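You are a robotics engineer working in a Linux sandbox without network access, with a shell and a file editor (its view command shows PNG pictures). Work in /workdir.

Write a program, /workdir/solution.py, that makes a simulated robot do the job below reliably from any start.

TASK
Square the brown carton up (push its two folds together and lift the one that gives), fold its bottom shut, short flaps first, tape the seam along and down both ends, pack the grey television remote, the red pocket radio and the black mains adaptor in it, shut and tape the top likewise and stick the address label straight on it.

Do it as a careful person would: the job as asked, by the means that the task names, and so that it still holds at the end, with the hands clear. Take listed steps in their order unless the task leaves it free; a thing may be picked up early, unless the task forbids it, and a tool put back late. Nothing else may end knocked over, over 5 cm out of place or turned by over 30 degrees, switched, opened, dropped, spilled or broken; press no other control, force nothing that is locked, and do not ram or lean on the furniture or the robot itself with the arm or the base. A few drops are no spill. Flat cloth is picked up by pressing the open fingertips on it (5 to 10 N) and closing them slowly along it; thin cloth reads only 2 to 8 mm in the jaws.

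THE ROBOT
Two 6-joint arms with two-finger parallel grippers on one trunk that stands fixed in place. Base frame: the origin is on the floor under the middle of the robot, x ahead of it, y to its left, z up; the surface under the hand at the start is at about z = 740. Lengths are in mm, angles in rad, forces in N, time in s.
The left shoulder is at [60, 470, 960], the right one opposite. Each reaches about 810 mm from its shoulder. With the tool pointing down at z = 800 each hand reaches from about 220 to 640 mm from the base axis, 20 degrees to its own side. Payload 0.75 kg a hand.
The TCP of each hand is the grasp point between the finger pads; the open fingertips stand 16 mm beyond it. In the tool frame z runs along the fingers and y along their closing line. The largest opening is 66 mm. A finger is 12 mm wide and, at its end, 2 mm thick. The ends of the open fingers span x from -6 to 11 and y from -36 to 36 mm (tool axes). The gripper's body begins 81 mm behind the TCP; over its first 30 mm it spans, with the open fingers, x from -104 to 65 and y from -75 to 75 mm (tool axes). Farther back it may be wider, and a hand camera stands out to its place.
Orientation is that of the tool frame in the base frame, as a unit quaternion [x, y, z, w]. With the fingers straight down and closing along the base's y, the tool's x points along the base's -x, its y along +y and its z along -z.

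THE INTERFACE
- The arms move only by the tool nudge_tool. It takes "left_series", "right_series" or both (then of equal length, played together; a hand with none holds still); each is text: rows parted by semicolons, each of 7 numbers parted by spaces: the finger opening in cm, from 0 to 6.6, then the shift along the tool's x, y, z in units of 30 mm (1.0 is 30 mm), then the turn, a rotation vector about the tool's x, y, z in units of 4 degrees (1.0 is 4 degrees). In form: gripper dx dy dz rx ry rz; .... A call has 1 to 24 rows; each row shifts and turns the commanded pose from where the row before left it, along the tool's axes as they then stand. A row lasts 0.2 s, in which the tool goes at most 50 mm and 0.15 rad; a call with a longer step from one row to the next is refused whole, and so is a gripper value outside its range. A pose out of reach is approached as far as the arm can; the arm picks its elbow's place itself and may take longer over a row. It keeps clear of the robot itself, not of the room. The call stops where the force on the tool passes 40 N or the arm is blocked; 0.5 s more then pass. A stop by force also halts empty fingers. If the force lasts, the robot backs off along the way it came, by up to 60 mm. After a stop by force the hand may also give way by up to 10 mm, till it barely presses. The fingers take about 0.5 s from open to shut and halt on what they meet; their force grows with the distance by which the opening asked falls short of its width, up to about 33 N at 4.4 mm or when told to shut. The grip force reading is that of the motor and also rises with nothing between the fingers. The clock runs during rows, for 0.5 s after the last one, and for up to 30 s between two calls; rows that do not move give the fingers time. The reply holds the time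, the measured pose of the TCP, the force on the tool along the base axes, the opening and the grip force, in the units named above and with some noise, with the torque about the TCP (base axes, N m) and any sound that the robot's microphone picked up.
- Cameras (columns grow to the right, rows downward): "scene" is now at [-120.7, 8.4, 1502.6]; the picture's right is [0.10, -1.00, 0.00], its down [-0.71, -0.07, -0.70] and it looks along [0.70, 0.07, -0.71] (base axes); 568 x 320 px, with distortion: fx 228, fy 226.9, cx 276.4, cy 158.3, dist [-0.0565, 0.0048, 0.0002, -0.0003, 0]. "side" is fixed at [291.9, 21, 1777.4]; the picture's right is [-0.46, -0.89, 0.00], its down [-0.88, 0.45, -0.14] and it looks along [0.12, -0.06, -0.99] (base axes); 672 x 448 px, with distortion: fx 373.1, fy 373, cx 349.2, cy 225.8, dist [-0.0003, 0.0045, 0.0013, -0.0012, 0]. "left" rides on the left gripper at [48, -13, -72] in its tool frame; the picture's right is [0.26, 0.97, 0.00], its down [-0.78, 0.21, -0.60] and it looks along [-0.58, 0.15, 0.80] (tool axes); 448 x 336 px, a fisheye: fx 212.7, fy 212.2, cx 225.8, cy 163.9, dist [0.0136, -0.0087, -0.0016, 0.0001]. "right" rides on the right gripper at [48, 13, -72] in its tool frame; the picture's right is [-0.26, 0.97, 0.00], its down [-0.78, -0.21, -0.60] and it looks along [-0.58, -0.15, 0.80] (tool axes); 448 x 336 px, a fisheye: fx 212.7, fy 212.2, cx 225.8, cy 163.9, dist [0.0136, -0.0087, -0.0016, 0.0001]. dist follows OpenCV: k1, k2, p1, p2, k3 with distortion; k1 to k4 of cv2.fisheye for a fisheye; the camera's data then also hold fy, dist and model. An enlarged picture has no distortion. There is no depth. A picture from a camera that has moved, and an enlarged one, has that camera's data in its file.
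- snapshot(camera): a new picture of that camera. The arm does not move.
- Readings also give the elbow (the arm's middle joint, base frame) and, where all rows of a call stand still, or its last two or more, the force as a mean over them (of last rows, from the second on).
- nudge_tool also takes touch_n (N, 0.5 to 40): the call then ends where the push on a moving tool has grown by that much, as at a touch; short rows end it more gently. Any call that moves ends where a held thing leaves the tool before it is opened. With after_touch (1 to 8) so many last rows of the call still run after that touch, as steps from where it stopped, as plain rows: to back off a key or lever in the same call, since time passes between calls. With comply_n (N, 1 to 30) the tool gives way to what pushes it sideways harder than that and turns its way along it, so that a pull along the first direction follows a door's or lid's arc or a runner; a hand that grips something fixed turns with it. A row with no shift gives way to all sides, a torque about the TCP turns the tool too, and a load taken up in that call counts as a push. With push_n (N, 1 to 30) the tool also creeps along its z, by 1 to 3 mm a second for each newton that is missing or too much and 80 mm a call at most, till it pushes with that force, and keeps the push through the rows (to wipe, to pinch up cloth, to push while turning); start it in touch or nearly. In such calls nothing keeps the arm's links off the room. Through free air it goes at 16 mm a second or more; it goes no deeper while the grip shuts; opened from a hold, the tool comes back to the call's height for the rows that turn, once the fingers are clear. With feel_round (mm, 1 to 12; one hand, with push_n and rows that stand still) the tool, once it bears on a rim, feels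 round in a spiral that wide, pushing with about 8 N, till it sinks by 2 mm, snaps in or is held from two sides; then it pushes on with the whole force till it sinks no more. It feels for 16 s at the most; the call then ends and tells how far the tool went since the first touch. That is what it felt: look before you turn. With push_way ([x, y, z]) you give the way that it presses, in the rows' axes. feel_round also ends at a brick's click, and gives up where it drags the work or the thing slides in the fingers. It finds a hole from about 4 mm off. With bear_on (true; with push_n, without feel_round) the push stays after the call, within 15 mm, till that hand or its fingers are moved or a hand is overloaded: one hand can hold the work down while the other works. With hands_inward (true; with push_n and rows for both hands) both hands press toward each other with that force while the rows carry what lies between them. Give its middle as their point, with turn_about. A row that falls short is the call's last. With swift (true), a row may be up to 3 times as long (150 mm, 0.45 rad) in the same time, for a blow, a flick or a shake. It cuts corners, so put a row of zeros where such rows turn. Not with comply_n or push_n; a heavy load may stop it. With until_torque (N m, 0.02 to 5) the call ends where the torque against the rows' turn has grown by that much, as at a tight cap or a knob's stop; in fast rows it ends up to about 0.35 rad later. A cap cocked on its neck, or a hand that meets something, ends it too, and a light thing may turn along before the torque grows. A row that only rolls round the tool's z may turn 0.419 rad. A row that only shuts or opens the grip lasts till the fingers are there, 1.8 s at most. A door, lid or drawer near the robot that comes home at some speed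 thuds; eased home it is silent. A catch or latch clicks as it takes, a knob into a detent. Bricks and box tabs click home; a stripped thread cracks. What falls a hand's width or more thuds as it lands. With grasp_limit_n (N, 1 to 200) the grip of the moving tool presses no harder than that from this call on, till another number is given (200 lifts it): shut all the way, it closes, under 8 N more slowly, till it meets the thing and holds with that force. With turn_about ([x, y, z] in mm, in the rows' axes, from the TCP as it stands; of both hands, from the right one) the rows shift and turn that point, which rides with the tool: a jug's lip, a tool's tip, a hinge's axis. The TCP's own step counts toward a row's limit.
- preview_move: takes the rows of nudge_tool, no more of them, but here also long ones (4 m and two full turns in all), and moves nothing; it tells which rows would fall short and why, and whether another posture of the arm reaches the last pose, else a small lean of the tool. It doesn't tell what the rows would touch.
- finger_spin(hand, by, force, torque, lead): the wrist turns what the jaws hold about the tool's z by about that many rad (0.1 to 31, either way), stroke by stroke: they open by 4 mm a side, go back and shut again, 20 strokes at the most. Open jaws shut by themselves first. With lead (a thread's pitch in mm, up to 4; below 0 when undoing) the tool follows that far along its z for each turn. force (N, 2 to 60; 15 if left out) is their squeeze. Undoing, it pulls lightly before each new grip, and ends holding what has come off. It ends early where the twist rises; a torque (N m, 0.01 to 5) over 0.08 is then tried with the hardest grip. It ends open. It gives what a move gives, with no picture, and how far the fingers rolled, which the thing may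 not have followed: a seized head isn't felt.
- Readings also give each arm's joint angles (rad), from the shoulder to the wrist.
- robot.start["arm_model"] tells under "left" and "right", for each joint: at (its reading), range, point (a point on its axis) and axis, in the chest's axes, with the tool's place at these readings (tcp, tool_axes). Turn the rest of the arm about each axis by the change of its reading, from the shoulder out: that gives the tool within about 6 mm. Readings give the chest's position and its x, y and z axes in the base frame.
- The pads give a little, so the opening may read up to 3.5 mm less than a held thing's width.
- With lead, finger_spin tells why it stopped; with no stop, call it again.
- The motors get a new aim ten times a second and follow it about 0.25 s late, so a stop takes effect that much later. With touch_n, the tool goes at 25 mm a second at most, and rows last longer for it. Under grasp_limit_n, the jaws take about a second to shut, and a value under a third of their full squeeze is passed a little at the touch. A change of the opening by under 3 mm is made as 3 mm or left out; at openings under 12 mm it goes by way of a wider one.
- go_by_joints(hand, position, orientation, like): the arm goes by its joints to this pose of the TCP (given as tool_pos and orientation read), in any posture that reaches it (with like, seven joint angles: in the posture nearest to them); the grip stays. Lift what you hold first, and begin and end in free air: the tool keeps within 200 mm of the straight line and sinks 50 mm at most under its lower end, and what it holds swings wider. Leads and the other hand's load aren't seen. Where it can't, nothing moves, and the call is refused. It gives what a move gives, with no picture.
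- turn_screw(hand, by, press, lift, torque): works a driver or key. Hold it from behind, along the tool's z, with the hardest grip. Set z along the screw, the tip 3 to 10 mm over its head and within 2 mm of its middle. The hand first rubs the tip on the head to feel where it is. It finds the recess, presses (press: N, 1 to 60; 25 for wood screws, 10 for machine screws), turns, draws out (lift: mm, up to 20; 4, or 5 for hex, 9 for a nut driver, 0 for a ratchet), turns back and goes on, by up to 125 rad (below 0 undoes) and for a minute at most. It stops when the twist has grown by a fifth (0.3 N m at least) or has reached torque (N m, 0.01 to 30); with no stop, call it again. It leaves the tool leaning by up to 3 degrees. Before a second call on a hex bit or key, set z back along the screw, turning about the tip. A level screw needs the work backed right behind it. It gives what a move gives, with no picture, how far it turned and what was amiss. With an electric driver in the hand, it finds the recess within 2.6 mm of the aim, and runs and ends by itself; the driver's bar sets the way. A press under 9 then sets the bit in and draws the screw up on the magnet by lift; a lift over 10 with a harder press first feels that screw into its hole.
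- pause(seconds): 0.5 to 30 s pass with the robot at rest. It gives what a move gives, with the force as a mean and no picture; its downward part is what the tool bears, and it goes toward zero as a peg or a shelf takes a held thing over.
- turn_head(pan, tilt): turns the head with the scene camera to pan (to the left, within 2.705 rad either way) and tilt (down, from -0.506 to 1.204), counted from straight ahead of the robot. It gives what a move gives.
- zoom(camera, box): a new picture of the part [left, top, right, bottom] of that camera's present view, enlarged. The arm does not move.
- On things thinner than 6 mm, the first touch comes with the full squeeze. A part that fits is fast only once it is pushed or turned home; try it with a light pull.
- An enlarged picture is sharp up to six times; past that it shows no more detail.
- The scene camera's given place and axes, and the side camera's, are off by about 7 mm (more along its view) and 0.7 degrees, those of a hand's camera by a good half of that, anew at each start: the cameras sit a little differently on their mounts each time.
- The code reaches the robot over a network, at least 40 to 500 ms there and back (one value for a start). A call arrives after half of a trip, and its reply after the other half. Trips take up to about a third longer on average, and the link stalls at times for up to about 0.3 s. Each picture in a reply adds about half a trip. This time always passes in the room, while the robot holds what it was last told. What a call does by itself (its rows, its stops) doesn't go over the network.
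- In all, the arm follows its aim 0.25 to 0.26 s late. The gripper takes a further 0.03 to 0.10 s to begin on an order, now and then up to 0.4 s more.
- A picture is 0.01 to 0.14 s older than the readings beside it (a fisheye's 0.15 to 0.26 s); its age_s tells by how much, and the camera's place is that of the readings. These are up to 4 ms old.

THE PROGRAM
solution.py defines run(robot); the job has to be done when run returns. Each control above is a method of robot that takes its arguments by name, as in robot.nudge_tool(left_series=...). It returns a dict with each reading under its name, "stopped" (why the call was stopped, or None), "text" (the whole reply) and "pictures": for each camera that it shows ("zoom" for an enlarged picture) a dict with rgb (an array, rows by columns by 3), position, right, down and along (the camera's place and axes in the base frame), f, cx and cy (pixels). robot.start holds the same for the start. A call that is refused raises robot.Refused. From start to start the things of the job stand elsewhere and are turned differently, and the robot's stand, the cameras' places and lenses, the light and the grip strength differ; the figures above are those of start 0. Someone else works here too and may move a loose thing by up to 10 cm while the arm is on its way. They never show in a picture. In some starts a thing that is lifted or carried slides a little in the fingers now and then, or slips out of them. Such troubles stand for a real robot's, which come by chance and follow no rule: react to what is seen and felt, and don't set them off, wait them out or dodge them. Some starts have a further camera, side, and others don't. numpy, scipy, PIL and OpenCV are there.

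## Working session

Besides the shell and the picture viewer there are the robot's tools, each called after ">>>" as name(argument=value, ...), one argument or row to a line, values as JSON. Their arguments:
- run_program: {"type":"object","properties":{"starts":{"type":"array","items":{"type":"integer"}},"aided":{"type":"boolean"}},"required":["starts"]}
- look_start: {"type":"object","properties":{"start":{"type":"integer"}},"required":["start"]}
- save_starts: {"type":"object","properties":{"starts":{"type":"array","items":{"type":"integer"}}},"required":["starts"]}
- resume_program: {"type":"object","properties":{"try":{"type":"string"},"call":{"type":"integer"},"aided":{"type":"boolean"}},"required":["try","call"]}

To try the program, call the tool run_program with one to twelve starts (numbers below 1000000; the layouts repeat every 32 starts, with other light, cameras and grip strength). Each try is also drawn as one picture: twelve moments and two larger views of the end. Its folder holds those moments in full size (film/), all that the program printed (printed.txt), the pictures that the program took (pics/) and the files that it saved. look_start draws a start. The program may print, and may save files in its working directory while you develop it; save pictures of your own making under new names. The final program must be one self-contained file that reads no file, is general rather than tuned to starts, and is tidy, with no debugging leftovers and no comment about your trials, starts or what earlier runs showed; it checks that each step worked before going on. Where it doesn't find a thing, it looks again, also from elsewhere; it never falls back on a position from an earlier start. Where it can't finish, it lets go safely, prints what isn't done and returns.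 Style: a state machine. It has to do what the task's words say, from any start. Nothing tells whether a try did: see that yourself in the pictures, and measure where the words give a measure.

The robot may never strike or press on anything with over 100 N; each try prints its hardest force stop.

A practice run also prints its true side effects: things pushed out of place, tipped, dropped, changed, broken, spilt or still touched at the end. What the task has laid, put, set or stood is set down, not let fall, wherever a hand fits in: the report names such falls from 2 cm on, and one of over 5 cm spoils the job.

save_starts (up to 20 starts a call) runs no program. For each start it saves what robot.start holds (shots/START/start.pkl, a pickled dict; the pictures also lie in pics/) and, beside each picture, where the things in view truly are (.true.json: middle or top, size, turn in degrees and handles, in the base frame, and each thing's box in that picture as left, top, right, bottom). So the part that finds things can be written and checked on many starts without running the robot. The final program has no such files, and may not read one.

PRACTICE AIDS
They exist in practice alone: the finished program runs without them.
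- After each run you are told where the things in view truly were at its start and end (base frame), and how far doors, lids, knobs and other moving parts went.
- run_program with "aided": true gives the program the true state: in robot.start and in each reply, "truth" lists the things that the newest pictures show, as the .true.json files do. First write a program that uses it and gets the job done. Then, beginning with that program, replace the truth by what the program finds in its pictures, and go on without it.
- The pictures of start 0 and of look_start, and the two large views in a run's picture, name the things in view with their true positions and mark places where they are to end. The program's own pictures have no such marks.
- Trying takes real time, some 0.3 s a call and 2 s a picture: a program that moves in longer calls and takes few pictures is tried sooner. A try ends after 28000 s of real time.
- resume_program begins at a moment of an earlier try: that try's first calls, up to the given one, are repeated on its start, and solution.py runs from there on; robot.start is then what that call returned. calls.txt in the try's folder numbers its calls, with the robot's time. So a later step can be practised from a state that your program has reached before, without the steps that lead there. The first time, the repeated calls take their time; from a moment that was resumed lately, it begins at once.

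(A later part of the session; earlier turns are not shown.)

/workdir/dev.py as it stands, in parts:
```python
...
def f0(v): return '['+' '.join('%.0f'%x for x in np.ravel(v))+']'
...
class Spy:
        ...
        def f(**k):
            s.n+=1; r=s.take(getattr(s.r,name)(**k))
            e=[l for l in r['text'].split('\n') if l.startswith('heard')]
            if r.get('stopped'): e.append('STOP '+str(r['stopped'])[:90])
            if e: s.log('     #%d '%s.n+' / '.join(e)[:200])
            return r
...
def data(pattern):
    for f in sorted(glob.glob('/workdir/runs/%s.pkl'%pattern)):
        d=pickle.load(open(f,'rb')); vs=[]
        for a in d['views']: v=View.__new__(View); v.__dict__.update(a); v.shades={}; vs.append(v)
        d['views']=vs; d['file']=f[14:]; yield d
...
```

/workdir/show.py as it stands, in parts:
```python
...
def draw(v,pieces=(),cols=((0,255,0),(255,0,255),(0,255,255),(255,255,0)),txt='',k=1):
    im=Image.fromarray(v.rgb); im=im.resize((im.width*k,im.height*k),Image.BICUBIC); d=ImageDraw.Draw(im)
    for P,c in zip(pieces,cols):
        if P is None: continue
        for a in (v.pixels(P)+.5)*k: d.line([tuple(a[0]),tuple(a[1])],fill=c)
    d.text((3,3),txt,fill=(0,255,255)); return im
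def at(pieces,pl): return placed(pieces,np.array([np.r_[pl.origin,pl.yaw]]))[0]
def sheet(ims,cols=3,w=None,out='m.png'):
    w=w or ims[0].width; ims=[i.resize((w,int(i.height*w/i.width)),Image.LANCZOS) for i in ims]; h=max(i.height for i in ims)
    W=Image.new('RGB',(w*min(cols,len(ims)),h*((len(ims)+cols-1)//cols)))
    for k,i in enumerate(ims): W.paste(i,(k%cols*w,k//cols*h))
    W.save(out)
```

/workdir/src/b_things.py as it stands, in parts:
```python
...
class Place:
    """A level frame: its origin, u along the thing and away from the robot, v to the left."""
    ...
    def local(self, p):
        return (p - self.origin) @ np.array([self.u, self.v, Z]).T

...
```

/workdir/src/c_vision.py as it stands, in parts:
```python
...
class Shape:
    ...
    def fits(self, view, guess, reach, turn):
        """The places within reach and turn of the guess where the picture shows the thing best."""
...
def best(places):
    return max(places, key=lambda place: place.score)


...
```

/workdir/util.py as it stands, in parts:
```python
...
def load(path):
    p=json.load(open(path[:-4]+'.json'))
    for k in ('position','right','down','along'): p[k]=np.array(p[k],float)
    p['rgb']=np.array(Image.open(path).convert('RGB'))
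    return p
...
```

```bash
cd /workdir; sed -n 400,760p src/e_job.py; cat ev.sh lg.sh last.sh show.py sub.py
```

```text
        reckoned = Place(self.roller(), lid.yaw)
        seen = SHAPES['roller'].locate(self.eyes.look(reckoned.origin, 240), reckoned, 25, 0)
        require(seen.score > 0.7, 'the roller is not to be seen')
        aside = -reckoned.local(seen.origin)[1]
        arms.go('right', gun(out + 22, -40, 15))
        arms.creep({'right': [gun(out + 10, -50, 15)]})
        far = bear((out - 22, -50), 15, lid.u, (-1, 0), 4, 18)[0]
        roll((far, -20, 15))
        top, landing = 6, where()[0] - 14
        for _ in range(12):
            roll((far, top, 15))
            ahead = where()[0] - landing
            if ahead < 1.5:
                break
            if self.bearing(lid.u) > 1.2:
                top += 3.5
            else:
                far, top = far - min(ahead, 8), top + 1
        top = bear((far - 3, top - 20), 15, Z, (0, -1), 5, 12)[1]
        require(where()[1] > 0, 'the roller is not on the lid')
        top = bear((55, top), 15, Z, (0, -1), 5, 6)[1]
        roll((35, top, 12))
        self.check_hold('right', 'gun', HANDLE)
        axes = self.holder(box)
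        arms.shift('left', 45 * Z)
        arms.go('left', by_tip(lid.at(25, 58, 45), axes), by_tip(lid.at(25, 58, 14), axes), grip=20)
        arms.creep({'left': [by_tip(lid.at(25, 58, 2), axes)]})
        arms.press({'left': -16 * Z})
        roll((-15, top, -15))
        top = bear((-55, top), -40, Z, (0, -1), 5, 10)[1]
        top = bear((-90, top), -48, Z, (0, -1), 5, 6)[1]
        for near in np.arange(2, -40, -6) - out:
            roll((near, top, -53))
            if self.bearing(Z) < 1.2:
                break
        roll((near - 5, top - 2, -56), (min(near - 2, -out - 4), -20, -58))
        require(where()[1] < -10, 'the roller has not come off the lid')
        spot = bear((14 - out, -12), -58, -lid.u, (1, 0.5), 4.2, 22)

        def depth():
            """The gun gives in the jaws, so that the roller sits lower by as much as the wall holds it back."""
            along, up = where()
            return up - 1.3 * max(0, along + out)

        for _ in range(2):
            spot = spot + np.array([0, max(-45, -60 - depth())])
            roll((*spot, -58))
        pivot = np.array([-out, -60])
        arms.heard('snap')
        for tilt in (10, 18, 25, 32):
            turned = pivot + rz(-tilt * DEG)[:2, :2] @ (spot - pivot)
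            roll((*turned, tilt - 58))
            if arms.heard('snap'):
                break
        roll((-out - 12, -55, tilt - 58))
        arms.shift('right', 110 * Z)
        return 'return_gun'

    def return_gun(self):
        arms = self.arms
        way = self.gun_way()[::-1]
        p, axes = way[0]
        if not arms.parked('left'):
            self.rise('left', 70)
            arms.park('left')
        if self.box.distance(self.roller()[None], 0, 0) < 200:
            self.rise('right', self.box.origin[2] + 95 - self.roller()[2])
            arms.go('right', (p + (self.box.origin[2] + 65 - TABLE) * Z, axes))
        arms.go('right', (p + 15 * Z, axes))
        arms.creep({'right': way[:1]})
        arms.go('right', *way[1:], steady=True)
        arms.held = None
        arms.grip('right', 66, rows=4)
        arms.shift('right', 90 * Z)
        arms.park('right')
        return 'check_tape'

    def check_tape(self):
        """Looks at the seam and the near end from the head, and at the far end from the right hand."""
        box = self.find_box(shut=True)
        front, back = self.eyes.look(box.origin, 380), self.eyes.glance(box.at(HALF_LONG), 110 * box.u - 150 * box.v)
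        seam = box.grid(np.linspace(-105, 105, 22), (-8, 8), CARD)
        near, far = (np.concatenate([box.grid([end * HALF_LONG], (-10, 0, 10), -down) for down in (10, 17, 24)]) for end in (-1, 1))
        covered = np.maximum(front.shade('tape', seam), back.shade('tape', seam)), front.shade('tape', near), back.shade('tape', far)
        print('covered', [round(part.mean(), 2) for part in covered])
        if min(part.mean() for part in covered) < 0.6:
            self.setbacks['tapes', self.upright] += 1
            require(self.setbacks['tapes', self.upright] < 4, 'the tape does not stick')
            return 'fold_long'
        self.steps_done = 4 if self.upright else 2
        return 'take_label' if self.upright else 'turn_over'

    # ------------------------------------------------------------ turning over and packing

    def turn_over(self):
        """The hands press the long walls between them. The left is the pivot, while the right rolls the carton over."""
        arms, box = self.arms, self.box
        self.choose_site(-195)
        lean = max(self.stretch(box), self.stretch(self.site))

        def hands(off, *steps):
            poses = {h: [] for h in HANDS}
            for roll, clear in steps:
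                part, tilt = roll / 180, 86 + roll / 18
                height = HALF_LONG * sind(roll) + max(106 * cosd(roll), -65 * cosd(roll)) + clear
                axis = Place(at_height(box.origin + (self.site.origin - box.origin) * part, TABLE + height),
                             box.yaw + (self.site.yaw - box.yaw) * part)
                rolled = rot(Z, axis.yaw) @ rot(Y, 15 - roll) @ leaning(Y, tilt, X)
                poses['left'].append(by_tip(axis.at(0, HALF_WIDE + off + 3, 4), leaning(heading(axis.yaw - 90 + lean), 62, axis.u)))
                poses['right'].append(by_tip(axis.at(0, -HALF_WIDE - off), rolled))
            return poses

        def squeeze():
            return sum(side * (arms.pose(h)[0] - arms.target(h)[0]) @ box.v for h, side in zip(HANDS, (1, -1)))

        arms.fly({h: poses[0] for h, poses in hands(50, (0, 110)).items()}, {'left': 0, 'right': 64})
        arms.move(hands(25, (0, 3)))
        arms.creep(hands(8, (0, 0)))
        off = -2
        for _ in range(4):
            arms.move(hands(off, (0, 0)), speed=30, steady=True)
            if squeeze() > 9:
                break
            off -= (11 - squeeze()) / 2
        arms.move(hands(off, (0, 25)), speed=80, steady=True)
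        for rolls in np.arange(15, 181, 15).reshape(6, 2):
            arms.move(hands(off, *[(roll, 22) for roll in rolls]), speed=100, spin=30, steady=True)
        arms.move(hands(off, (180, -1)), speed=40, steady=True)
        arms.move(hands(22, (180, 4)), speed=60)
        arms.move(hands(45, (180, 130)))
        arms.park()
        return 'find_side'

    def find_side(self):
        """Sees whether the taped bottom is still up or the carton stands on it."""
        view = self.eyes.look(self.site.at(up=100), 650)
        taped = fit_shut_box(view, self.box, 110)
        upright = fit_open_box(view, Place(self.site.at(up=WALL + CARD), self.site.yaw), 110, [0, 0, 0, 0])
        if view.shade('tape', taped.grid(np.linspace(-100, 100, 11), (0,), CARD)).mean() > 0.7 and taped.score > upright.score:
            self.box = taped
            self.setbacks['turns'] += 1
            require(self.setbacks['turns'] < 4, 'the carton does not turn over')
            return 'turn_over'
        require(upright.score > 0.55, 'the carton does not stand on its bottom')
        self.upright, self.box, self.flaps = True, upright, [0, 0, 0, 0]
        return 'spread'

    def spread(self):
        """Bends the long flaps outward, which makes room for the hand."""
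        arms, box = self.arms, self.find_box()

        def both(*steps):
            return {h: [self.beside_flap(box, h, angle * part, *rest) for angle, *rest in steps] for h, part in zip(HANDS, (0.72, 1))}

        inside = {h: poses[0] for h, poses in both((0, -38)).items()}
        arms.fly({h: (p + 60 * Z, axes) for h, (p, axes) in inside.items()}, {'left': 60, 'right': 50})
        arms.move(both((0, -38)))
        arms.move(both((-15, -22), (-30, -22), (-45, -22, 50), (-60, -30, 45)), speed=60)
        arms.call('pause', seconds=2)
        arms.move({h: [(arms.target(h)[0] + 110 * Z, arms.target(h)[1])] for h in HANDS})
        arms.park()
        self.flaps[2:] = -15, -28
        return 'pack'

    def way_to(self, hand, item, along, twist, tilt):
        """Tool poses down to a grip on a thing beside the carton, keeping off the edge of its open flap."""
        place = Place(item.at(along), item.yaw + twist)
        across = self.box.local(place.origin)[1]
        entry = place.origin + np.sign(across) * max(0, 188 - abs(across)) * self.box.v
        high = entry + (205 * Z - 50 * self.box.v if hand == 'right' else 140 * Z)
        tips = high, entry + 120 * Z, entry + 45 * Z, place.at(up=45), place.at(up=7)
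        return [by_tip(tip, leaning(place.u, tilt, place.v)) for tip in tips]

    def pack(self):
        """The right hand stows what it can take, and the left passes it the rest. The radio goes in last, on top."""
        box = self.find_box()
        items = {name: self.eyes.find(name) for name in ITEMS if name not in self.packed}
        if not items:
            self.steps_done = 3
            return 'fold_short'

        def clear(name, points):
            return all(items[other].distance(points, *ITEMS[other][:2]) > 3 for other in items if other != name)

        def takes(hand, name, item, along, twist, tilt):
            fingers = Place(item.at(along), item.yaw + twist).grid((-10 - tilt / 2, 0, 10), (-40, -33, 33, 40))
            return clear(name, fingers) and reaches(hand, self.way_to(hand, item, along, twist, tilt))

        def relays(name):
            length, width, _ = ITEMS[name]
            for across, ahead in itertools.product((195, 210, 180, 165, 225, 240), (0, 20, 40, 60)):
                relay = Place(at_height(box.at(length / 2 - 115 + ahead, across), TABLE), 0)
                outline = relay.grid(np.linspace(-length, length, 16) / 2, (-width / 2 - 10, 0, width / 2 + 10))
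                if clear(name, outline) and takes('right', name, relay, *GRIP):
                    yield relay

        due = sorted(items.keys() - {'radio'} or items, key=lambda name: items[name].origin[1] + 0.5 * items[name].origin[0])
        in_the_way = [name for name in items if name not in due and box.local(items[name].origin)[1] > 0]
        for names in due, in_the_way:
            for name in names:
                if takes('right', name, items[name], *GRIP):
                    if name in due:
                        self.stow(name, items[name])
                    else:
                        self.shift_item('right', name, items[name], GRIP, Place(at_height(box.at(10, -205), TABLE), 0))
                    return 'pack'
            for off, name, twist, tilt in itertools.product((0, 0.1, -0.1, 0.2, -0.2, 0.3, -0.3), names, (0, -12, -24), (0, 10, 20, 30, 38)):
                grip = off * ITEMS[name][0], twist, tilt
                if (ITEMS[name][1] < 50 or not twist) and takes('left', name, items[name], *grip):
                    for relay in relays(name):
                        if takes('left', name, relay, grip[0], 0, tilt):
                            self.shift_item('left', name, items[name], grip, relay)
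                            return 'pack'
        raise Trouble('there is no room to take the things')

    def pick(self, hand, name, item, grip):
        """Takes a thing across its width and lifts it. Gives the fingertips' height over its underside and the way back."""
        arms = self.arms
        way = self.way_to(hand, item, *grip)
        arms.fly({hand: way[0]}, {hand: 66})
        arms.go(hand, way[1])
        way = self.way_to(hand, self.eyes.confirm(name, hand), *grip)
        arms.go(hand, *way[2:4])
        arms.settle(hand, within=1.5)
        arms.creep({hand: way[4:]})
        height = arms.tip(hand)[2] - TABLE
        require(height < ITEMS[name][2] - 6, 'a finger is not down beside the %s' % name)
        arms.grip(hand, 0, rows=4)
        self.check_hold(hand, name, ITEMS[name][1])

        def put_back():
            if np.linalg.norm(arms.pose(hand)[0] - way[3][0]) > 90:
                self.rise(hand, TABLE + 205 - arms.tip(hand)[2])
                arms.go(hand, *way[:2])
            arms.go(hand, *way[2:])
            arms.grip(hand, 66)
            arms.go(hand, *way[3::-1])

        arms.held, self.put_back = name, put_back
        arms.go(hand, *way[3:1:-1])
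        self.check_hold(hand, name, ITEMS[name][1])
        return height, way[1::-1]

    def shift_item(self, hand, name, item, grip, spot):
        arms = self.arms
        height, way_back = self.pick(hand, name, item, grip)
        way = self.way_to(hand, spot, grip[0], 0, grip[2])
        over_carton = way_back + way[:2] if hand == 'right' else []
        arms.go(hand, *over_carton, *way[2:4])
        self.check_hold(hand, name, ITEMS[name][1])
        arms.creep({hand: [by_tip(spot.at(grip[0], 0, height - 1), way[4][1])]})
        arms.held, self.eyes.seen[name] = None, spot
        arms.grip(hand, 66)
        arms.go(hand, *way[3::-1])
        arms.park(hand)

    def stow(self, name, item):
        arms = self.arms
        across, turn, bed, lean = STOWED[name]
        height, way_back = self.pick('right', name, item, GRIP)
        floor = Place(at_height(self.box.origin, TABLE + 2 * CARD), self.box.yaw)
        axes = rot(floor.u, lean) @ rot(Z, turn) @ leaning(floor.u, GRIP[2], floor.v)
        down = [by_tip(floor.at(0, across * part, up), axes) for part, up in ((0.6, 200), (0.8, 100), (1, 35 + bed))]
        arms.go('right', *way_back, down[0])
        self.check_hold('right', name, ITEMS[name][1])
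        arms.go('right', *down[1:], speed=90)
        arms.creep({'right': [by_tip(floor.at(0, across, bed + height + abs(lean) / 3), axes)]}, speed=40)
        arms.held = None
        arms.grip('right', min(66, ITEMS[name][1] + 12))
        arms.go('right', *down[::-1])
        arms.grip('right', 66)
        stowed = SHAPES[name].locate(self.eyes.snapshot('right'), Place(floor.at(0, across, bed), floor.yaw + turn), 50, 30)
        print('stowed', name, floor.local(stowed.origin).round(), round(stowed.yaw - floor.yaw), round(stowed.score, 2))
        arms.park('right')
        self.packed.append(name)

    # ------------------------------------------------------------ labelling

    def take_label(self):
        """Gets a finger under the end that stands out from the feeder, bends that end up, pinches it and peels."""
        arms, label = self.arms, self.eyes.find('label')
        axes = leaning(label.u, 35, -label.u)

        def under(bend, opening, back=0.0, up=0.0, lean=0):
            end = label.at(22 * (1 - cosd(bend)) - 57 - back, 0, 22 * sind(bend) + up)
            return end - 2 * axes[:, 2] - opening / 2 * axes[:, 1], rot(label.v, -lean) @ axes @ rot(Y, -self.skew)

        peeling = (50, 0, -5, 20), (50, 0, -20, 90, 13), (50, 0, 10, 140, 13)
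        for self.skew in 0, 4, 8, 12, 16:
            if reaches('right', [under(*step) for step in ((50, 30),) + peeling], 5):
                break
        arms.fly({'right': under(0, 30, 40, 100)}, {'right': 30})
        arms.go('right', under(0, 30, 22, 20))
        arms.creep({'right': [under(0, 30, 18)]})
        arms.creep({'right': [under(0, 30)]})
        arms.creep({'right': [under(20, 30), under(35, 30), under(50, 30)]}, speed=30)
        arms.creep({'right': [under(50, 0, 0, 2)]}, {'right': 0}, speed=30)
        arms.grip('right', 0)
        arms.go('right', *[under(*step) for step in peeling], speed=50)
        return 'stick_label'

    def label_place(self):
        return Place(self.box.at(0, 27, CARD), self.box.yaw)

    def stick_label(self):
        """Sets the label's free end on the lid, lays the rest down towards the robot and draws the fingers off."""
        arms, spot = self.arms, self.label_place()

        def holding(along, up, tilt=58):
            p, axes = by_tip(spot.at(along, 0, up), leaning(spot.u, tilt, -spot.u))
            return p, axes @ rot(Y, -self.skew)

        arms.go('right', holding(30, 130, 35), holding(-5, 95))
        for angles in (45,), (60, 74), (86,):
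            arms.creep({'right': [holding(62 - 99 * sind(angle), 99 * cosd(angle) + 2) for angle in angles]})
        arms.grip('right', 12)
        arms.creep({'right': [holding(-48, 11), holding(-75, 11)]}, speed=40)
        arms.shift('right', 70 * Z)
        return 'press_label'

    def press_label(self):
        """Presses the label on, spot by spot, along its sides and along its middle."""
        arms, spot = self.arms, self.label_place()

        def on(along, up):
            return by_tip(spot.at(along, 0, up), leaning(spot.u, 0, spot.v))

        arms.fly({'right': on(0, 70)}, {'right': 56})
        for opening in 56, 18:
            arms.go('right', on(0, 15), grip=opening)
            arms.creep({'right': [on(0, -3)]})
            arms.press({'right': -9 * Z})
            along = 0
            for following in 16, 32, 48, -16, -32, -48:
                arms.go('right', on(along, 18), on(following, 18), on(following, -3), on(following, -3), steady=True)
                along = following
            arms.go('right', on(along, 20))
        arms.go('right', on(0, 120))
        arms.park()
        return 'check_label'

    def check_label(self):
        self.find_box(shut=True)
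        spot = self.label_place()
        label = SHAPES['stuck label'].locate(self.eyes.look(spot.origin, 300), spot, 50, 30)
        if label.score < 0.7:
            self.setbacks['labels'] += 1
            require(self.setbacks['labels'] < 4, 'the label is not on the carton')
            return 'take_label'
        if abs(label.yaw - spot.yaw) > 5:
            print('Not done: the label is %.0f degrees askew' % abs(label.yaw - spot.yaw))
        return 'done'


def run(robot):
    Job(robot).run()
#!/bin/bash
# usage: ev.sh run  -> the troubles of each start
for d in /workdir/runs/$1_start*; do echo "${d##*_} $(grep -E '>>|STOP|Error|too many|WATCH' $d/log.txt | sed -E 's/^ +//; s/stopped in row [0-9]+ //; s/the force on the tool passed its limit.*/force/; s/: the held.*/ left/; s/np.float64//g; s/ >>//' | cut -c1-${W:-80} | tr '\n' '|') END $(grep '^==' $d/log.txt | tail -1 | cut -c4-)"; done
#!/bin/bash
# usage: lg.sh start from to   (call numbers)
d=$(ls -d /workdir/runs/${RUN:-*}_start$1 | sort -V | tail -1)
awk -v a=${2:-0} -v b=${3:-99999} '{n=$0; if(match(n,/#[0-9]+/)){k=substr(n,RSTART+1,RLENGTH-1)+0}} k>=a&&k<=b' $d/log.txt | sed -E 's/ w(66|50|60|40)//g; s/^ +#[0-9]+ /   /; s/stopped in row [0-9]+ //; s/ e\[-?[012] -?[012] -?[012]\]//g' | cut -c1-${W:-190}
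#!/bin/bash
# usage: last.sh start [cols width [pattern [n]]]
d=$(ls -d /workdir/runs/*_start$1* | sort -V | tail -1); echo $d; [ -z "$Q" ] && cat $d/log.txt; tail -4 $d/printed.txt
fs=$(ls $d/pics/*.png | grep -v '/000_' | grep -E "${4:-.}" | sort -V | tail -${5:-12})
python3 /workdir/mont.py ${2:-3} ${3:-448} $fs
from dev import *
from PIL import Image, ImageDraw
def draw(v,pieces=(),cols=((0,255,0),(255,0,255),(0,255,255),(255,255,0)),txt='',k=1):
    im=Image.fromarray(v.rgb); im=im.resize((im.width*k,im.height*k),Image.BICUBIC); d=ImageDraw.Draw(im)
    for P,c in zip(pieces,cols):
        if P is None: continue
        for a in (v.pixels(P)+.5)*k: d.line([tuple(a[0]),tuple(a[1])],fill=c)
    d.text((3,3),txt,fill=(0,255,255)); return im
def at(pieces,pl): return placed(pieces,np.array([np.r_[pl.origin,pl.yaw]]))[0]
def sheet(ims,cols=3,w=None,out='m.png'):
    w=w or ims[0].width; ims=[i.resize((w,int(i.height*w/i.width)),Image.LANCZOS) for i in ims]; h=max(i.height for i in ims)
    W=Image.new('RGB',(w*min(cols,len(ims)),h*((len(ims)+cols-1)//cols)))
    for k,i in enumerate(ims): W.paste(i,(k%cols*w,k//cols*h))
    W.save(out)
def sub(f,a,b,n=1):
    f={'j':'src/e_job.py','a':'src/a_base.py','b':'src/b_things.py','c':'src/c_vision.py','d':'src/d_eyes.py'}.get(f,f)
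    s=open(f).read(); assert a in s,a; open(f,'w').write(s.replace(a,b) if n==0 else s.replace(a,b,n))
```

```bash
cd /workdir; grep '^==' runs/067_start39/log.txt | tr '\n' ';'; echo; RUN=067 W=150 ./lg.sh 39 100 160 | grep -v '^ *#.*heard' | head -70
```

```text
== survey call 0 t 0;== arrange call 33 t 45;== arrange call 50 t 74;== square call 55 t 74;== find_carton call 67 t 102;== arrange call 68 t 102;== arrange call 80 t 125;== square call 85 t 125;== stand call 98 t 168;== fold_short call 113 t 196;== fold_short call 159 t 312;
   see remote (1) [382 181] y-6 s0.84 err[-3 -0] 0.2
   see radio (1) [328 88] y5 s0.87 err[1 -0] 0.2
   see adaptor (1) [567 110] y-7 s0.85 err[-2 -1] -0.8
#103 stand:206 |R[229 -150 1012] F[-1 2 5] || in[324 -130 818] y-79 t0 sq88
#104 stand:207 |R[228 -148 893] e[1 3 1] F[-2 4 4]
#105 stand:208 |R[295 -137 889] F[-2 -10 6]
#106 stand:209 |R[296 -132 896] e[1 4 5] F[-2 -7 10] w3 || in[324 -130 818] y-79 t0 sq90 bb-8
#107 stand:210 |R[358 -198 971] e[-1 1 -3] F[12 15 2] w2 || in[375 -137 924] y-10 t76 sq87 bb-2
#108 stand:211 |R[355 -227 951] F[13 12 1] w2 || in[372 -161 912] y-10 t83 sq87
#109 stand:212 |R[349 -249 935] F[12 12 0] w2 || in[368 -179 904] y-10 t89 sq87
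#110 stand:213 |R[350 -251 935] F[10 7 -0] || in[366 -181 901] y-11 sq87
#111 stand:214 |R[348 -253 1023] F[0 2 -8]
#112 stand:215 |R[328 -541 1056] F[12 -2 5]
   see open carton (1) [369 -179] y-10 s0.70 [-5 3 -1 -1] err[-0 1] 0.5
== fold_short call 113 t 196
   see open carton (1) [370 -178] y-10 s0.68 [16 4 6 -3] err[-0 2] 0.7
#115 crease_short:266 |R[261 -152 1003] F[-6 -11 -3]
#116 crease_short:267 |R[261 -149 954] F[2 2 6]
#117 crease_short:268 |R[261 -149 953] F[1 2 8] w2 || in[370 -179 901] y-10 sq88
#118 crease_short:269 |R[285 -154 953] e[2 0 3] F[-12 -10 -3] w2 || in[374 -180 903] y-9 sq89 rb22
#119 crease_short:270 |R[301 -159 936] F[-15 -11 1] w2 || in[372 -180 901] y-9 sq89 rb49
#120 crease_short:271 |R[307 -157 927] e[-4 2 0] F[13 11 4] w25 || in[375 -180 901] y-9 sq89 rb44
#121 crease_short:272 |R[325 -161 921] F[12 11 5] w46 || in[383 -181 901] y-9 sq87 rb48
#122 crease_short:273 |R[330 -162 926] e[0 0 3] F[8 11 6] w45 || in[383 -182 901] y-9 sq87 rb57
#123 crease_short:274 |R[333 -165 892] e[3 -2 -2] F[4 3 10] w45 || in[382 -183 901] y-10 sq88 bt2 rb108
#124 crease_short:275 |R[272 -154 984] F[10 14 3] w52 || in[372 -184 901] y-9 sq88 rb54
#125 crease_short:276 |R[273 -153 914] F[2 2 8] w52 || in[372 -184 901] y-9 sq88 rb75
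#126 crease_short:277 |R[276 -152 883] e[1 1 3] F[0 4 10] w52 || in[372 -183 901] y-9 sq88 rb120
#127 crease_short:278 |R[272 -151 882] F[7 8 3] w22 || in[372 -182 903] y-9 sq88 rb139
#129 crease_short:280 |R[269 -152 881] F[3 6 2] w44 || in[372 -183 901] y-8 sq88 rb129
#130 crease_short:281 |R[274 -153 1002] F[-0 -0 -9] w44 || in[366 -182 901] y-8 sq87 rb95
#131 fold_short:241 |R[331 -538 1053] F[14 -2 4]
   see open carton (1) [367 -179] y-8 s0.71 [96 2 -2 -2] err[-3 2] -0.2
   see open carton (1) [368 -181] y-9 s0.70 [96 2 2 0] err[-1 -0] -0.6
#134 crease_short:266 |R[477 -182 1002] F[-18 -12 -9]
#135 crease_short:267 |R[483 -180 956] F[3 3 7]
#136 crease_short:268 |R[483 -180 954] F[8 5 12] w2 || in[370 -184 903] y-7 sq88 rb84
#137 crease_short:269 |R[462 -180 952] e[3 -2 2] F[13 13 2] w2 || in[368 -186 902] y-8 sq87 lb22 rb84
#138 crease_short:270 |R[441 -175 941] e[-0 0 5] F[3 2 8] w3 || in[366 -183 904] y-9 t92 sq87 bt-2 lb48 rb84
#139 crease_short:271 |R[433 -175 928] F[-7 -10 4] w24 || in[352 -183 901] y-9 sq89 lb41 rb84
#140 crease_short:272 |R[416 -170 915] e[-1 2 -3] F[-8 -10 0] w46 || in[331 -179 901] y-9 sq88 lb25 rb84
#141 crease_short:273 |R[411 -169 923] F[-12 -10 -3] w45 || in[327 -177 901] y-8 sq87 lb22 rb84
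#142 crease_short:274 |R[412 -172 894] F[2 2 7] w45 || in[320 -176 901] y-8 sq88 lb22 rb84
#143 crease_short:275 |R[468 -183 984] e[-1 -3 1] F[-18 -12 -7] w52 || in[321 -176 901] y-8 sq88 lb19 rb84
#144 crease_short:276 |R[471 -182 911] F[3 1 6] w52
#145 crease_short:277 |R[467 -177 885] e[-1 2 5] F[9 5 15] w52 || in[317 -175 901] y-7 sq87 lb24 rb84
#146 crease_short:278 |R[470 -178 884] e[-1 2 4] F[-16 -10 1] w21 || in[322 -175 904] y-7 sq87 lb27 rb84
#148 crease_short:280 |R[473 -178 885] e[1 2 5] F[2 1 7] w44 || in[323 -175 905] y-7 sq87 lb28 rb84
#149 crease_short:281 |R[468 -179 1004] e[3 1 1] F[-3 -2 -7] w44 || in[318 -174 901] y-7 sq87 lb22 rb84
#150 fold_short:241 |R[330 -542 1052] e[1 -4 -3] F[12 -4 5]
#154 find_box:231 |R[244 -301 1013] e[-0 -4 -1] F[10 9 6]
#155 find_box:231 |R[244 -301 1014] e[-0 -3 -0] F[8 6 4]
#157 find_box:231 |R[329 -539 1054] F[-10 3 -8]
   see open carton (4)
   >> fold_short: the open carton is not to be seen
#158 let_go:58 |L[329 405 1061] e[-0 3 6] F[-1 -0 -1]
#159 let_go:58 |R[329 -541 1055] F[-7 3 -6]
== fold_short call 159 t 312
```

```bash
cd /workdir; ls runs/067_start59/data/ | tr '\n' ' '; cat > t.py <<'E'
from show import *
ims=[]
for d in data('067_start*/data/*after-tape*'):
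    v=d['views'][0]; p,ax=d['poses']['right']
    box=Place(d['box']['origin'],d['box']['yaw']); lid=Place(box.at(up=CARD),box.yaw)
    rk=Place(lid.at(HALF_LONG+ROLLER+28,0,100),lid.yaw)
    fs=SHAPES['roller'].fits(v,rk,25,0); b=best(fs)
    print(d['file'],f0(box.origin),[(f0(rk.local(f.origin)[:2]),round(float(f.score),2)) for f in fs])
    ims.append(draw(v,[at(SHAPES['roller'].edges,b)],txt=d['file']))
sheet(ims[:12],4,380)
E
python3 t.py
```

```text
033_label.pkl 035_flat-carton.pkl 037_remote.pkl 039_radio.pkl 041_adaptor.pkl 043_gun.pkl 051_flat-carton.pkl 052_remote.pkl 053_radio.pkl 054_adaptor.pkl 055_gun.pkl 063_flat-carton.pkl 064_remote.pkl 065_radio.pkl 066_adaptor.pkl 067_gun.pkl 080_after-square.pkl 081_opened-carton.pkl 082_remote.pkl 083_radio.pkl 084_adaptor.pkl 096_open-carton.pkl 097_open-carton.pkl 117_open-carton.pkl 118_open-carton.pkl 138_open-carton.pkl 139_open-carton.pkl 154_shut-carton.pkl 155_gun.pkl 159_gun.pkl 205_after-tape.pkl 218_shut-carton.pkl 223_after-check_tape.pkl 224_open-carton.pkl 238_shut-carton.pkl 239_gun.pkl 243_gun.pkl 290_after-tape.pkl 302_shut-carton.pkl 307_after-check_tape.pkl 308_open-carton.pkl 322_shut-carton.pkl 323_gun.pkl 327_gun.pkl 344_shut-carton.pkl 345_gun.pkl 349_gun.pkl 377_after-tape.pkl 383_shut-carton.pkl 388_after-check_tape.pkl 067_start33/data/200_after-tape.pkl [386 -172 908] [('[-2 8]', 0.9), ('[11 7]', 0.82), ('[4 7]', 0.83), ('[-16 8]', 0.56), ('[4 7]', 0.83)]
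067_start38/data/184_after-tape.pkl [421 -172 908] [('[-9 10]', 0.86), ('[-5 7]', 0.67), ('[27 8]', 0.73), ('[-9 10]', 0.86), ('[4 10]', 0.79)]
067_start38/data/484_after-tape.pkl [402 -194 836] [('[-10 11]', 0.85), ('[-11 6]', 0.7), ('[43 4]', 0.65), ('[-10 11]', 0.85), ('[7 9]', 0.55)]
067_start51/data/191_after-tape.pkl [364 -170 908] [('[-9 13]', 0.88), ('[24 11]', 0.86), ('[-8 6]', 0.6), ('[24 11]', 0.86), ('[-9 13]', 0.88)]
067_start51/data/269_after-tape.pkl [361 -168 908] [('[-9 10]', 0.87), ('[22 5]', 0.84), ('[-5 6]', 0.73), ('[21 9]', 0.86), ('[-10 10]', 0.87)]
067_start51/data/342_after-tape.pkl [339 -13 908] [('[-9 8]', 0.81), ('[38 9]', 0.74), ('[-3 7]', 0.77), ('[34 9]', 0.72), ('[25 -2]', 0.45)]
067_start55/data/191_after-tape.pkl [384 -215 908] [('[-16 2]', 0.83), ('[17 0]', 0.76), ('[-17 3]', 0.83), ('[17 1]', 0.76), ('[-15 -8]', 0.59)]
067_start59/data/205_after-tape.pkl [350 -172 908] [('[-7 26]', 0.86), ('[26 23]', 0.63), ('[-8 27]', 0.87), ('[-1 12]', 0.43), ('[34 7]', 0.39)]
067_start59/data/290_after-tape.pkl [352 -169 908] [('[-11 18]', 0.88), ('[41 13]', 0.66), ('[-11 18]', 0.89), ('[-12 3]', 0.52), ('[-11 18]', 0.89)]
067_start59/data/377_after-tape.pkl [345 -166 908] [('[-9 24]', 0.87), ('[33 21]', 0.63), ('[-9 24]', 0.88), ('[-2 18]', 0.62), ('[33 5]', 0.38)]
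```

View /workdir/m.png

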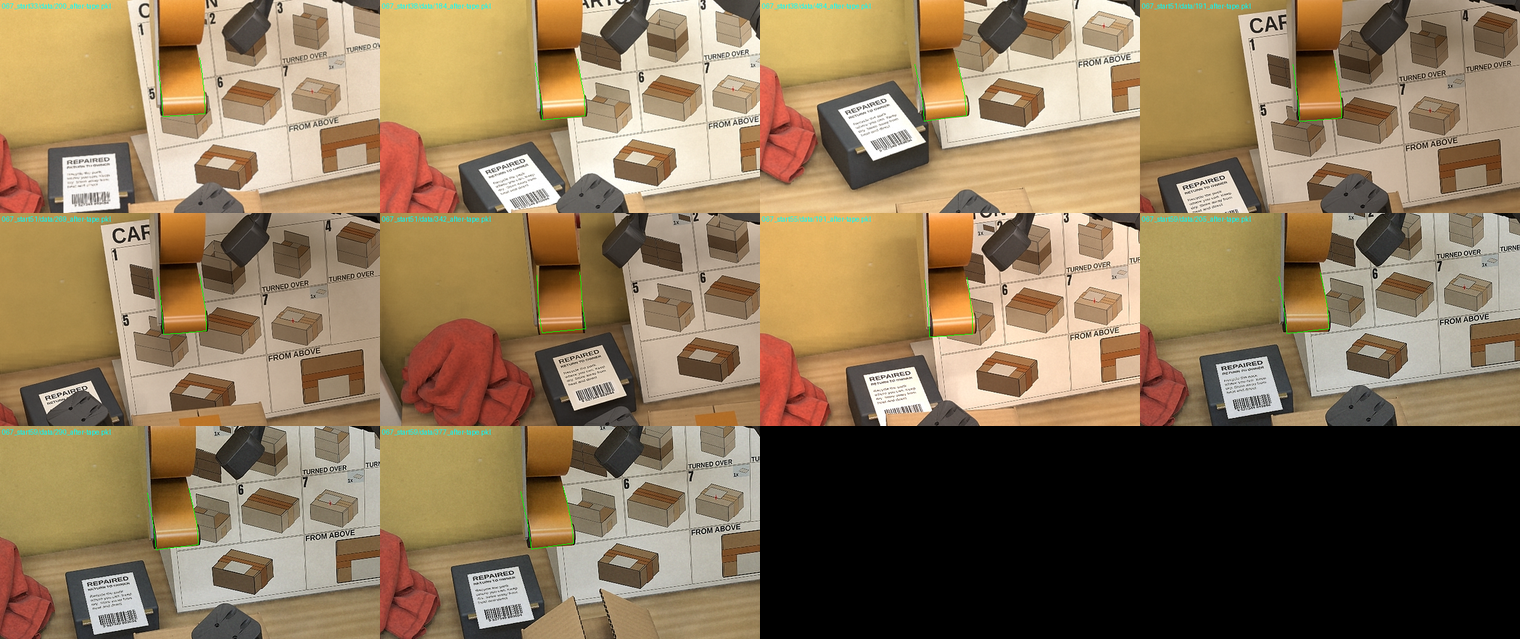

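```bash
cd /workdir; RUN=067 W=170 ./lg.sh 59 152 225 | cut -c1-150 | sed -E 's/ F\[[^]]*\]//'
```

```text
#152 fold_long:322 |R[327 -539 1057]
== take_gun call 152 t 289
   see shut carton (2) [350 -172] y-3 s0.44 err[5 -1] 0.6
   see gun (1) [482 -482] y13 s0.90 err[8 2] 0.9 old
#156 take_gun:342 |R[393 -528 839] || in[346 -172 901] y-4 sq92 bt2
#157 take_gun:343 |R[394 -528 808]
#158 take_gun:344 |R[394 -528 807]
   see gun (1) [483 -483] y12 s0.81 err[9 1] 0.4
#160 take_gun:346 |R[395 -528 779]
#161 take_gun:347 |R[395 -528 748]
#162 take_gun:348 gun[-10 -5 2] a-1 T0.02 d1 |R[395 -528 747] w22 || in[346 -172 901] y-4 sq92
#163 take_gun:351 gun[-7 -3 -8] a0 T0.19 d-0 |R[453 -419 961] e[-1 2 -7] w22
#164 take_gun:352 gun[-6 -3 -11] a1 T0.17 d7 |R[454 -422 1180] e[0 -1 -8] w22
== tape call 164 t 309
#165 tape:399 gun[-5 -1 -9] a1 T-0.09 d10 |R[152 -3 88] e[1 1 -13] w22
#167 tape:404 gun[-5 -1 -9] a1 T0.03 d-3 |R[145 -30 -48] e[-1 1 -9] w22
#168 tape:405 gun[-6 -1 -9] a1 T0.05 d-3 |R[135 -28 -56] e[2 -1 -7] w22
#169 tape:406 gun[-2 12 -10] a4 T-0.34 d19 |R[111 -27 -53] e[4 -3 -1] w22
#170 tape:406 gun[-1 22 -10] a7 T-0.37 d21 |R[102 -27 -53] e[5 -3 -2] w23
#171 tape:406 gun[-1 30 -11] a9 T-0.43 d24 |R[94 -26 -53] e[5 -2 -1] w24
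#172 tape:407 gun[-1 32 -11] a10 T-0.42 d36 |R[93 -25 -22] e[4 -2 -1] w24
#173 tape:410 gun[0 32 -12] a10 T-0.57 d38 |R[92 -26 2] e[3 -2 -2] w24
#174 tape:410 gun[-0 34 -12] a11 T-0.42 d28 |R[89 -26 8] w24
#175 tape:410 gun[-1 33 -11] a10 T-0.19 d14 |R[87 -25 12] w24
#176 tape:410 gun[0 33 -13] a10 T-0.13 d13 |R[84 -26 14] e[4 -2 1] w24
#177 tape:410 gun[0 29 -14] a9 T-0.11 d5 |R[77 -27 18] e[2 -3 4] w24
#178 tape:418 gun[-1 -5 -14] a-0 T0.48 d-31 |R[70 -23 7] e[2 -2 11] w22
#179 tape:420 gun[-4 -15 -17] a-3 T0.33 d-19 |R[55 -23 2] e[2 -1 7] w22
#180 tape:420 gun[-3 -11 -17] a-2 T0.39 d-21 |R[54 -23 3] e[0 -1 10] w22
#181 tape:421 gun[-5 -18 -18] a-4 T0.41 d-22 |R[33 -23 1] e[1 -1 8] w22
#182 tape:424 |L[287 -169 964] || in[346 -170 901] y-4 sq92 bb54 ft2
#183 tape:425 |L[382 -116 936] e[4 -1 11] w20 || in[346 -171 901] y-4 sq92 bb53
#184 tape:426 |L[379 -115 915] w20 || in[346 -173 901] y-4 sq92 bb53 bt2
#185 tape:427 |L[379 -114 915] w20 || in[346 -172 901] y-4 sq92 bb53
#186 tape:428 gun[-0 23 -16] a7 T-0.50 d23 |R[-5 -26 2] e[2 -3 9] w23
#187 tape:429 gun[-1 16 -16] a5 T-0.07 d-7 |R[-52 -25 -2] e[2 -0 6] w22
#188 tape:429 gun[-1 21 -17] a7 T-0.42 d25 |R[-48 -23 -6] e[0 -0 8] w23
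#189 tape:430 gun[-1 22 -17] a7 T-0.40 d24 |R[-82 -24 -8] e[3 0 6] w23
#190 tape:432 gun[-1 21 -17] a6 T-0.34 d11 |R[-117 -25 -9] e[4 0 6] w23
#191 tape:432 gun[-1 23 -17] a7 T-0.34 d12 |R[-123 -25 -10] e[4 0 5] w23
#192 tape:432 gun[-5 -16 -20] a-4 T0.22 d-17 |R[-135 -26 -15] e[2 0 5] w23
#193 tape:435 gun[-6 -16 -20] a-4 T0.39 d-21 |R[-138 -28 -22] w23
#194 tape:437 gun[-6 -15 -19] a-4 T0.47 d-20 |R[-115 -27 -14] w23
#195 tape:437 gun[-8 -26 -21] a-7 T0.48 d-21 |R[-106 -26 -10] w24
#196 tape:437 gun[-11 -36 -23] a-10 T0.56 d-23 |R[-98 -27 -7] w24
#197 tape:437 gun[-12 -40 -22] a-11 T0.53 d-25 |R[-96 -26 -5] w24 || in[346 -171 901] y-4 sq92 bb53
#198 tape:446 gun[-12 -38 -22] a-10 T0.49 d-43 |R[-97 -24 -19] e[-1 0 4] w24
#199 tape:446 gun[-13 -39 -22] a-11 T0.64 d-44 |R[-97 -26 -26] w24
#200 tape:451 gun[-13 -44 -22] a-12 T0.59 d-23 |R[-92 -25 -32] w25
#201 tape:451 gun[-15 -47 -21] a-13 T0.70 d-29 |R[-93 -22 -35] e[-6 1 3] w25
#202 tape:451 gun[-19 -56 -20] a-16 T0.75 d-36 |R[-92 -22 -37] e[-7 0 6] w26
#203 tape:451 gun[-26 -68 -20] a-19 T0.87 d-44 |R[-87 -21 -39] e[-5 -1 9] w28
#204 tape:454 gun[-12 -42 -18] a-12 T0.17 d-10 |R[-136 -26 -54] e[3 0 1] w25 || in[346 -171 901] y-4 sq92 bb49
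#205 tape:455 gun[-12 -40 -18] a-11 T0.16 d7 |R[-142 -29 47] e[-3 -0 -7] w25
== return_gun call 205 t 366
#206 rise:75 |L[384 -114 989] e[5 1 4] w20 || in[347 -172 901] y-4 sq92 bb49 fb53 lb88
#207 return_gun:464 |L[329 398 1058] e[-1 -3 4]
#209 rise:75 gun[-11 -41 -19] a-11 T0.17 d-5 |R[150 -164 1201] e[-3 0 -6] w25
#210 return_gun:467 gun[-0 -6 -14] a-0 T0.17 d-1 |R[454 -421 1195] e[-0 -0 -5] w22
#211 return_gun:468 gun[-1 -5 -14] a-0 T0.01 d-4 |R[454 -420 979] e[-1 1 -4] w22
#212 return_gun:469 gun[-1 -6 -14] a-1 T0.05 d-3 |R[454 -420 967] w22
#213 return_gun:470 gun[-4 -1 1] a-0 T0.10 d-2 |R[395 -525 749] e[0 3 0] w22 || in[347 -172 901] y-4 sq92 bb49 lb88
#214 return_gun:472 |R[395 -527 747]
#215 return_gun:473 |R[396 -527 835] e[1 1 -3] || in[347 -172 901] y-4 sq92 bb49 fb53 lb88
#216 return_gun:474 |R[328 -538 1054]
== check_tape call 216 t 392
   see shut carton (2) [352 -171] y-3 s0.42 err[6 -1] 0.8
#220 check_tape:480 |R[565 -332 1012]
#221 check_tape:480 |R[565 -331 1011] e[-2 1 -3]
#223 check_tape:480 |R[329 -537 1054]
   >> covered [np.float64(0.0), np.float64(0.0), np.float64(0.51)]
== fold_long call 223 t 406
   see open carton (1) [351 -170] y-3 s0.61 [92 86 52 48] err[4 -1] 0.8
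#225 fold_long:311 |L[363 -33 1011] |R[343 -290 1010] e[-0 -1 -3] F[1 -2 5]
```

```bash
cd /workdir; grep offsets runs/067_start*/log.txt;  RUN=067 W=170 ./lg.sh 38 138 186 | cut -c1-150 | sed -E 's/ F\[[^]]*\]//' | head -32
```

```text
runs/067_start33/log.txt:offsets [0.5 0.1 -0.3 -1.7 -0.1 2.7] [-1.1 0.2 -0.5 2.4 1.6 1.3]
runs/067_start38/log.txt:offsets [-0.7 0.0 0.6 0.6 -0.3 2.3] [-0.2 -0.0 0.3 1.7 -1.1 1.5]
runs/067_start39/log.txt:offsets [-0.2 0.0 -0.0 -0.2 -0.6 -2.3] [-1.4 -0.3 0.4 4.4 -1.2 -2.0]
runs/067_start48/log.txt:offsets [0.7 0.4 -0.3 -3.6 0.7 1.4] [1.1 0.2 0.0 -1.5 -0.6 0.4]
runs/067_start51/log.txt:offsets [0.1 -0.1 -0.1 -0.5 1.7 -1.6] [0.7 0.1 -0.4 -1.0 0.8 -0.1]
runs/067_start53/log.txt:offsets [0.1 0.0 0.5 -1.5 1.6 -1.3] [0.8 -0.6 0.7 -0.6 0.8 1.2]
runs/067_start55/log.txt:offsets [-1.2 -0.4 -0.1 3.0 0.6 0.1] [0.1 -0.4 0.1 0.0 -0.8 -0.7]
runs/067_start59/log.txt:offsets [-1.3 0.0 0.2 2.4 1.1 -3.3] [1.3 0.1 0.3 -3.0 -1.5 2.4]
#138 fold_long:322 |R[329 -539 1055]
== take_gun call 138 t 246
   see shut carton (2) [421 -172] y-5 s0.39 err[11 -2] -0.3
   see gun (1) [539 -553] y10 s0.89 err[10 5] 0.8 old
#142 take_gun:342 |R[449 -595 839]
#143 take_gun:343 |R[449 -595 810]
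#144 take_gun:344 |R[449 -594 809]
   see gun (1) [540 -555] y10 s0.85 err[11 3] 0.9
#146 take_gun:346 |R[449 -596 778]
#147 take_gun:347 |R[452 -596 750]
#148 take_gun:348 gun[-10 -8 0] a-1 T0.03 d3 |R[451 -596 747] w22
#149 take_gun:351 gun[-7 -3 0] a-0 T0.17 d-5 |R[514 -419 958] e[-0 2 -10] w22
#150 take_gun:352 gun[-6 -1 1] a1 T0.10 d5 |R[517 -420 1177] e[3 1 -10] w22
== tape call 150 t 264
#151 tape:399 gun[-7 -3 2] a-0 T0.01 d10 |R[154 -2 90] e[2 2 -11] w22
#153 tape:404 gun[-7 -2 1] a0 T-0.00 d-2 |R[146 -12 -47] e[0 1 -8] w22 || in[413 -175 901] y-5 sq92
#154 tape:405 gun[-7 -1 1] a0 T0.00 d-5 |R[134 -7 -59] e[2 2 -11] w22
#155 tape:406 gun[-5 8 1] a2 T-0.65 d33 |R[114 -9 -57] e[6 -3 -5] w22
#156 tape:407 gun[-5 9 1] a3 T-0.70 d52 |R[112 -8 -31] e[5 -2 -9] w22
#157 tape:410 gun[-5 10 0] a3 T-0.25 d27 |R[108 -9 0] e[3 -2 -5] w22
#158 tape:410 gun[-5 8 1] a3 T-0.27 d24 |R[108 -8 1] e[3 -0 -8] w22
#159 tape:410 gun[-5 8 1] a3 T-0.08 d13 |R[105 -8 6] e[2 0 -8] w22 || in[413 -174 901] y-5 sq92
#160 tape:410 gun[-4 4 1] a1 T0.01 d-5 |R[97 -7 8] e[2 2 -7] w22
   heard: rip
#161 tape:418 gun[-7 -1 1] a0 T0.48 d-31 |R[92 -5 4] e[2 -1 9] w22
   heard: rip
#162 tape:420 gun[-7 -5 1] a-1 T0.43 d-34 |R[55 -7 4] e[2 -1 8] w22
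   heard: rip
#163 tape:421 gun[-7 -5 -0] a-1 T0.40 d-29 |R[35 -6 4] e[3 -2 9] w22
#164 tape:424 |L[350 -172 957] e[-3 0 -1] || in[413 -173 901] y-5 sq92 bt-2
#165 tape:425 |L[454 -117 932] e[2 -0 7] w20 || in[413 -173 901] y-5 sq92
#166 tape:426 |L[450 -117 914] w20 || in[413 -174 901] y-5 sq92
```

```bash
cd /workdir; cat > t.py <<'E'
from dev import *
for f in sorted(glob.glob('state/06[4-7]*.pkl')+glob.glob('state/05*.pkl')):
    try: d=pickle.load(open(f,'rb'))
    except Exception as e: continue
    if d['job'].get('state')=='tape': r=d['arms']['reply']; print(f[6:-4],r['right_grip_force'],r['right_width'],end=' | ')
E
python3 t.py; echo; grep -h -E 'take_gun:(348|351|352)|tape:399' runs/067_start*/log.txt | cut -c1-60 | paste - - - - | sed -E 's/take_gun:...|tape:...|\|R\[[^\t]*//g'; grep -h gauge runs/067*/log.txt | cut -c1-100
```

```text
051_start13_333 33.1 21.7 | 053_start13_357 32.9 21.7 | 058_start13_337 33.3 21.7 | 059_start13_337 33.3 21.7 | 064_start29_128 32.9 21.8 | 064_start8_129 33.0 21.6 | 064_start8_399 32.9 21.6 | 065_start29_128 32.9 21.8 | 066_start29_128 32.9 21.8 | 067_start33_168 33.1 21.8 | 067_start38_150 32.7 21.7 | 067_start38_454 32.9 21.7 | 067_start51_150 21.1 21.8 | 067_start51_243 20.7 21.8 | 067_start51_316 21.1 21.8 | 067_start53_174 32.6 21.6 | 067_start55_154 33.1 21.8 | 067_start59_164 19.9 21.8 | 067_start59_248 20.0 21.8 | 067_start59_354 20.7 21.8 | 
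#166  gun[-6 -4 -2] a-1 T-0.11 d3 	#167  gun[-7 2 -4] a-0 T0.12 d-6 	#168  gun[-7 2 -4] a-1 T0.15 d-1 	#169  gun[-8 1 -4] a-0 T-0.02 d5 
#148  gun[-10 -8 0] a-1 T0.03 d3 	#149  gun[-7 -3 0] a-0 T0.17 d-5 	#150  gun[-6 -1 1] a1 T0.10 d5 	#151  gun[-7 -3 2] a-0 T0.01 d10 
#452  gun[-9 -8 2] a-1 T-0.02 d0 	#453  gun[-5 -3 1] a-0 T0.18 d-5 	#454  gun[-4 -3 2] a-0 T0.12 d1 	#455  gun[-6 -3 2] a-0 T-0.09 d11 
#148  gun[-4 -4 1] a-1 T-0.04 d3 	#149  gun[-1 2 -2] a0 T0.22 d-11 	#150  gun[-1 5 -3] a1 T0.12 d-10 	#151  gun[-1 5 -1] a0 T-0.11 d9 
#241  gun[-2 -0 2] a0 T-0.11 d2 	#242  gun[0 2 -0] a0 T0.21 d-11 	#243  gun[0 5 -1] a1 T0.12 d2 	#244  gun[-1 6 0] a1 T-0.05 d5 
#314  gun[-2 -3 1] a-0 T0.05 d4 	#315  gun[-1 3 -1] a1 T0.20 d-11 	#316  gun[-1 4 -1] a0 T0.11 d1 	#317  gun[0 5 -2] a0 T0.04 d10 
#172  gun[-1 -9 1] a-2 T0.02 d-0 	#173  gun[-2 7 1] a0 T0.17 d-8 	#174  gun[-2 6 0] a-0 T0.11 d10 	#152  gun[-5 -3 1] a-1 T0.00 d-1 
#153  gun[2 -3 2] a-0 T0.16 d-6 	#154  gun[1 -4 2] a-1 T0.14 d4 	#155  gun[3 -3 3] a-1 T-0.13 d11 	#162  gun[-10 -5 2] a-1 T0.02 d1 
#163  gun[-7 -3 -8] a0 T0.19 d-0 	#164  gun[-6 -3 -11] a1 T0.17 d7 	#165  gun[-5 -1 -9] a1 T-0.09 d10 	#246  gun[-8 -2 2] a-1 T0.00 d3 
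#247  gun[-4 -1 -7] a1 T0.18 d-7 	#248  gun[-3 -3 -8] a0 T0.17 d4 	#249  gun[-2 -1 -7] a1 T-0.10 d8 	#330  gun[-8 -0 2] a-0 T0.02 d3 
#352  gun[-9 -2 1] a-1 T0.05 d-2 	#353  gun[-5 -2 -8] a1 T0.24 d-7 	#354  gun[-3 -1 -9] a1 T0.12 d-0 	#355  gun[-4 -3 -8] a0 T-0.08 d13 
  #33 see label (2) [653 -79] y-7 s0.93 gauge[0 -0 0] err[0 0] -0.1
  #33 see label (2) [677 -139] y14 s0.95 gauge[-3 4 0] err[0 0] -0.2
  #33 see label (2) [617 -32] y-10 s0.96 gauge[4 1 0] err[0 0] 0.3
  #33 see label (2) [636 -73] y2 s0.96 gauge[-4 4 0] err[0 0] 0.3
  #33 see label (2) [594 -44] y9 s0.97 gauge[-2 1 0] err[0 0] -0.3
  #33 see label (2) [631 -190] y1 s0.96 gauge[-9 3 0] err[0 0] 0.5
  #33 see label (2) [634 -201] y0 s0.92 gauge[5 -1 0] err[0 0] 0.0
  #33 see label (2) [618 -92] y0 s0.97 gauge[-0 3 0] err[0 0] 0.3
```

```bash
cd /workdir; cat > t.py <<'E'
from show import *
ims=[]
for pat in '067_start59/data/205*','067_start59/data/290*','067_start38/data/184*':
  for d in data(pat):
    v=d['views'][0]; im=Image.fromarray(v.rgb); print(im.size); ims.append(im.crop((im.width*.25,0,im.width*.75,im.height*.7)))
sheet(ims,3,450)
E
python3 t.py; ls runs/067_start59/film runs/067_start59/pics | head -30 | tr '\n' ' '
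```

```text
(568, 319)
(568, 319)
(568, 319)
runs/067_start59/film: 00_0s.png 01_25s.png 02_54s.png 03_75s.png 04_97s.png 05_148s.png 06_201s.png 07_301s.png 08_372s.png 09_459s.png 10_637s.png 11_688s.png  runs/067_start59/pics: 000_left.json 000_left.png 000_right.json 000_right.png 000_scene.json 000_scene.png 000_side.json 000_side.png 004_left.json 004_left.png 005_right.json 005_right.png 007_left.json 007_left.png 008_right.json 
```

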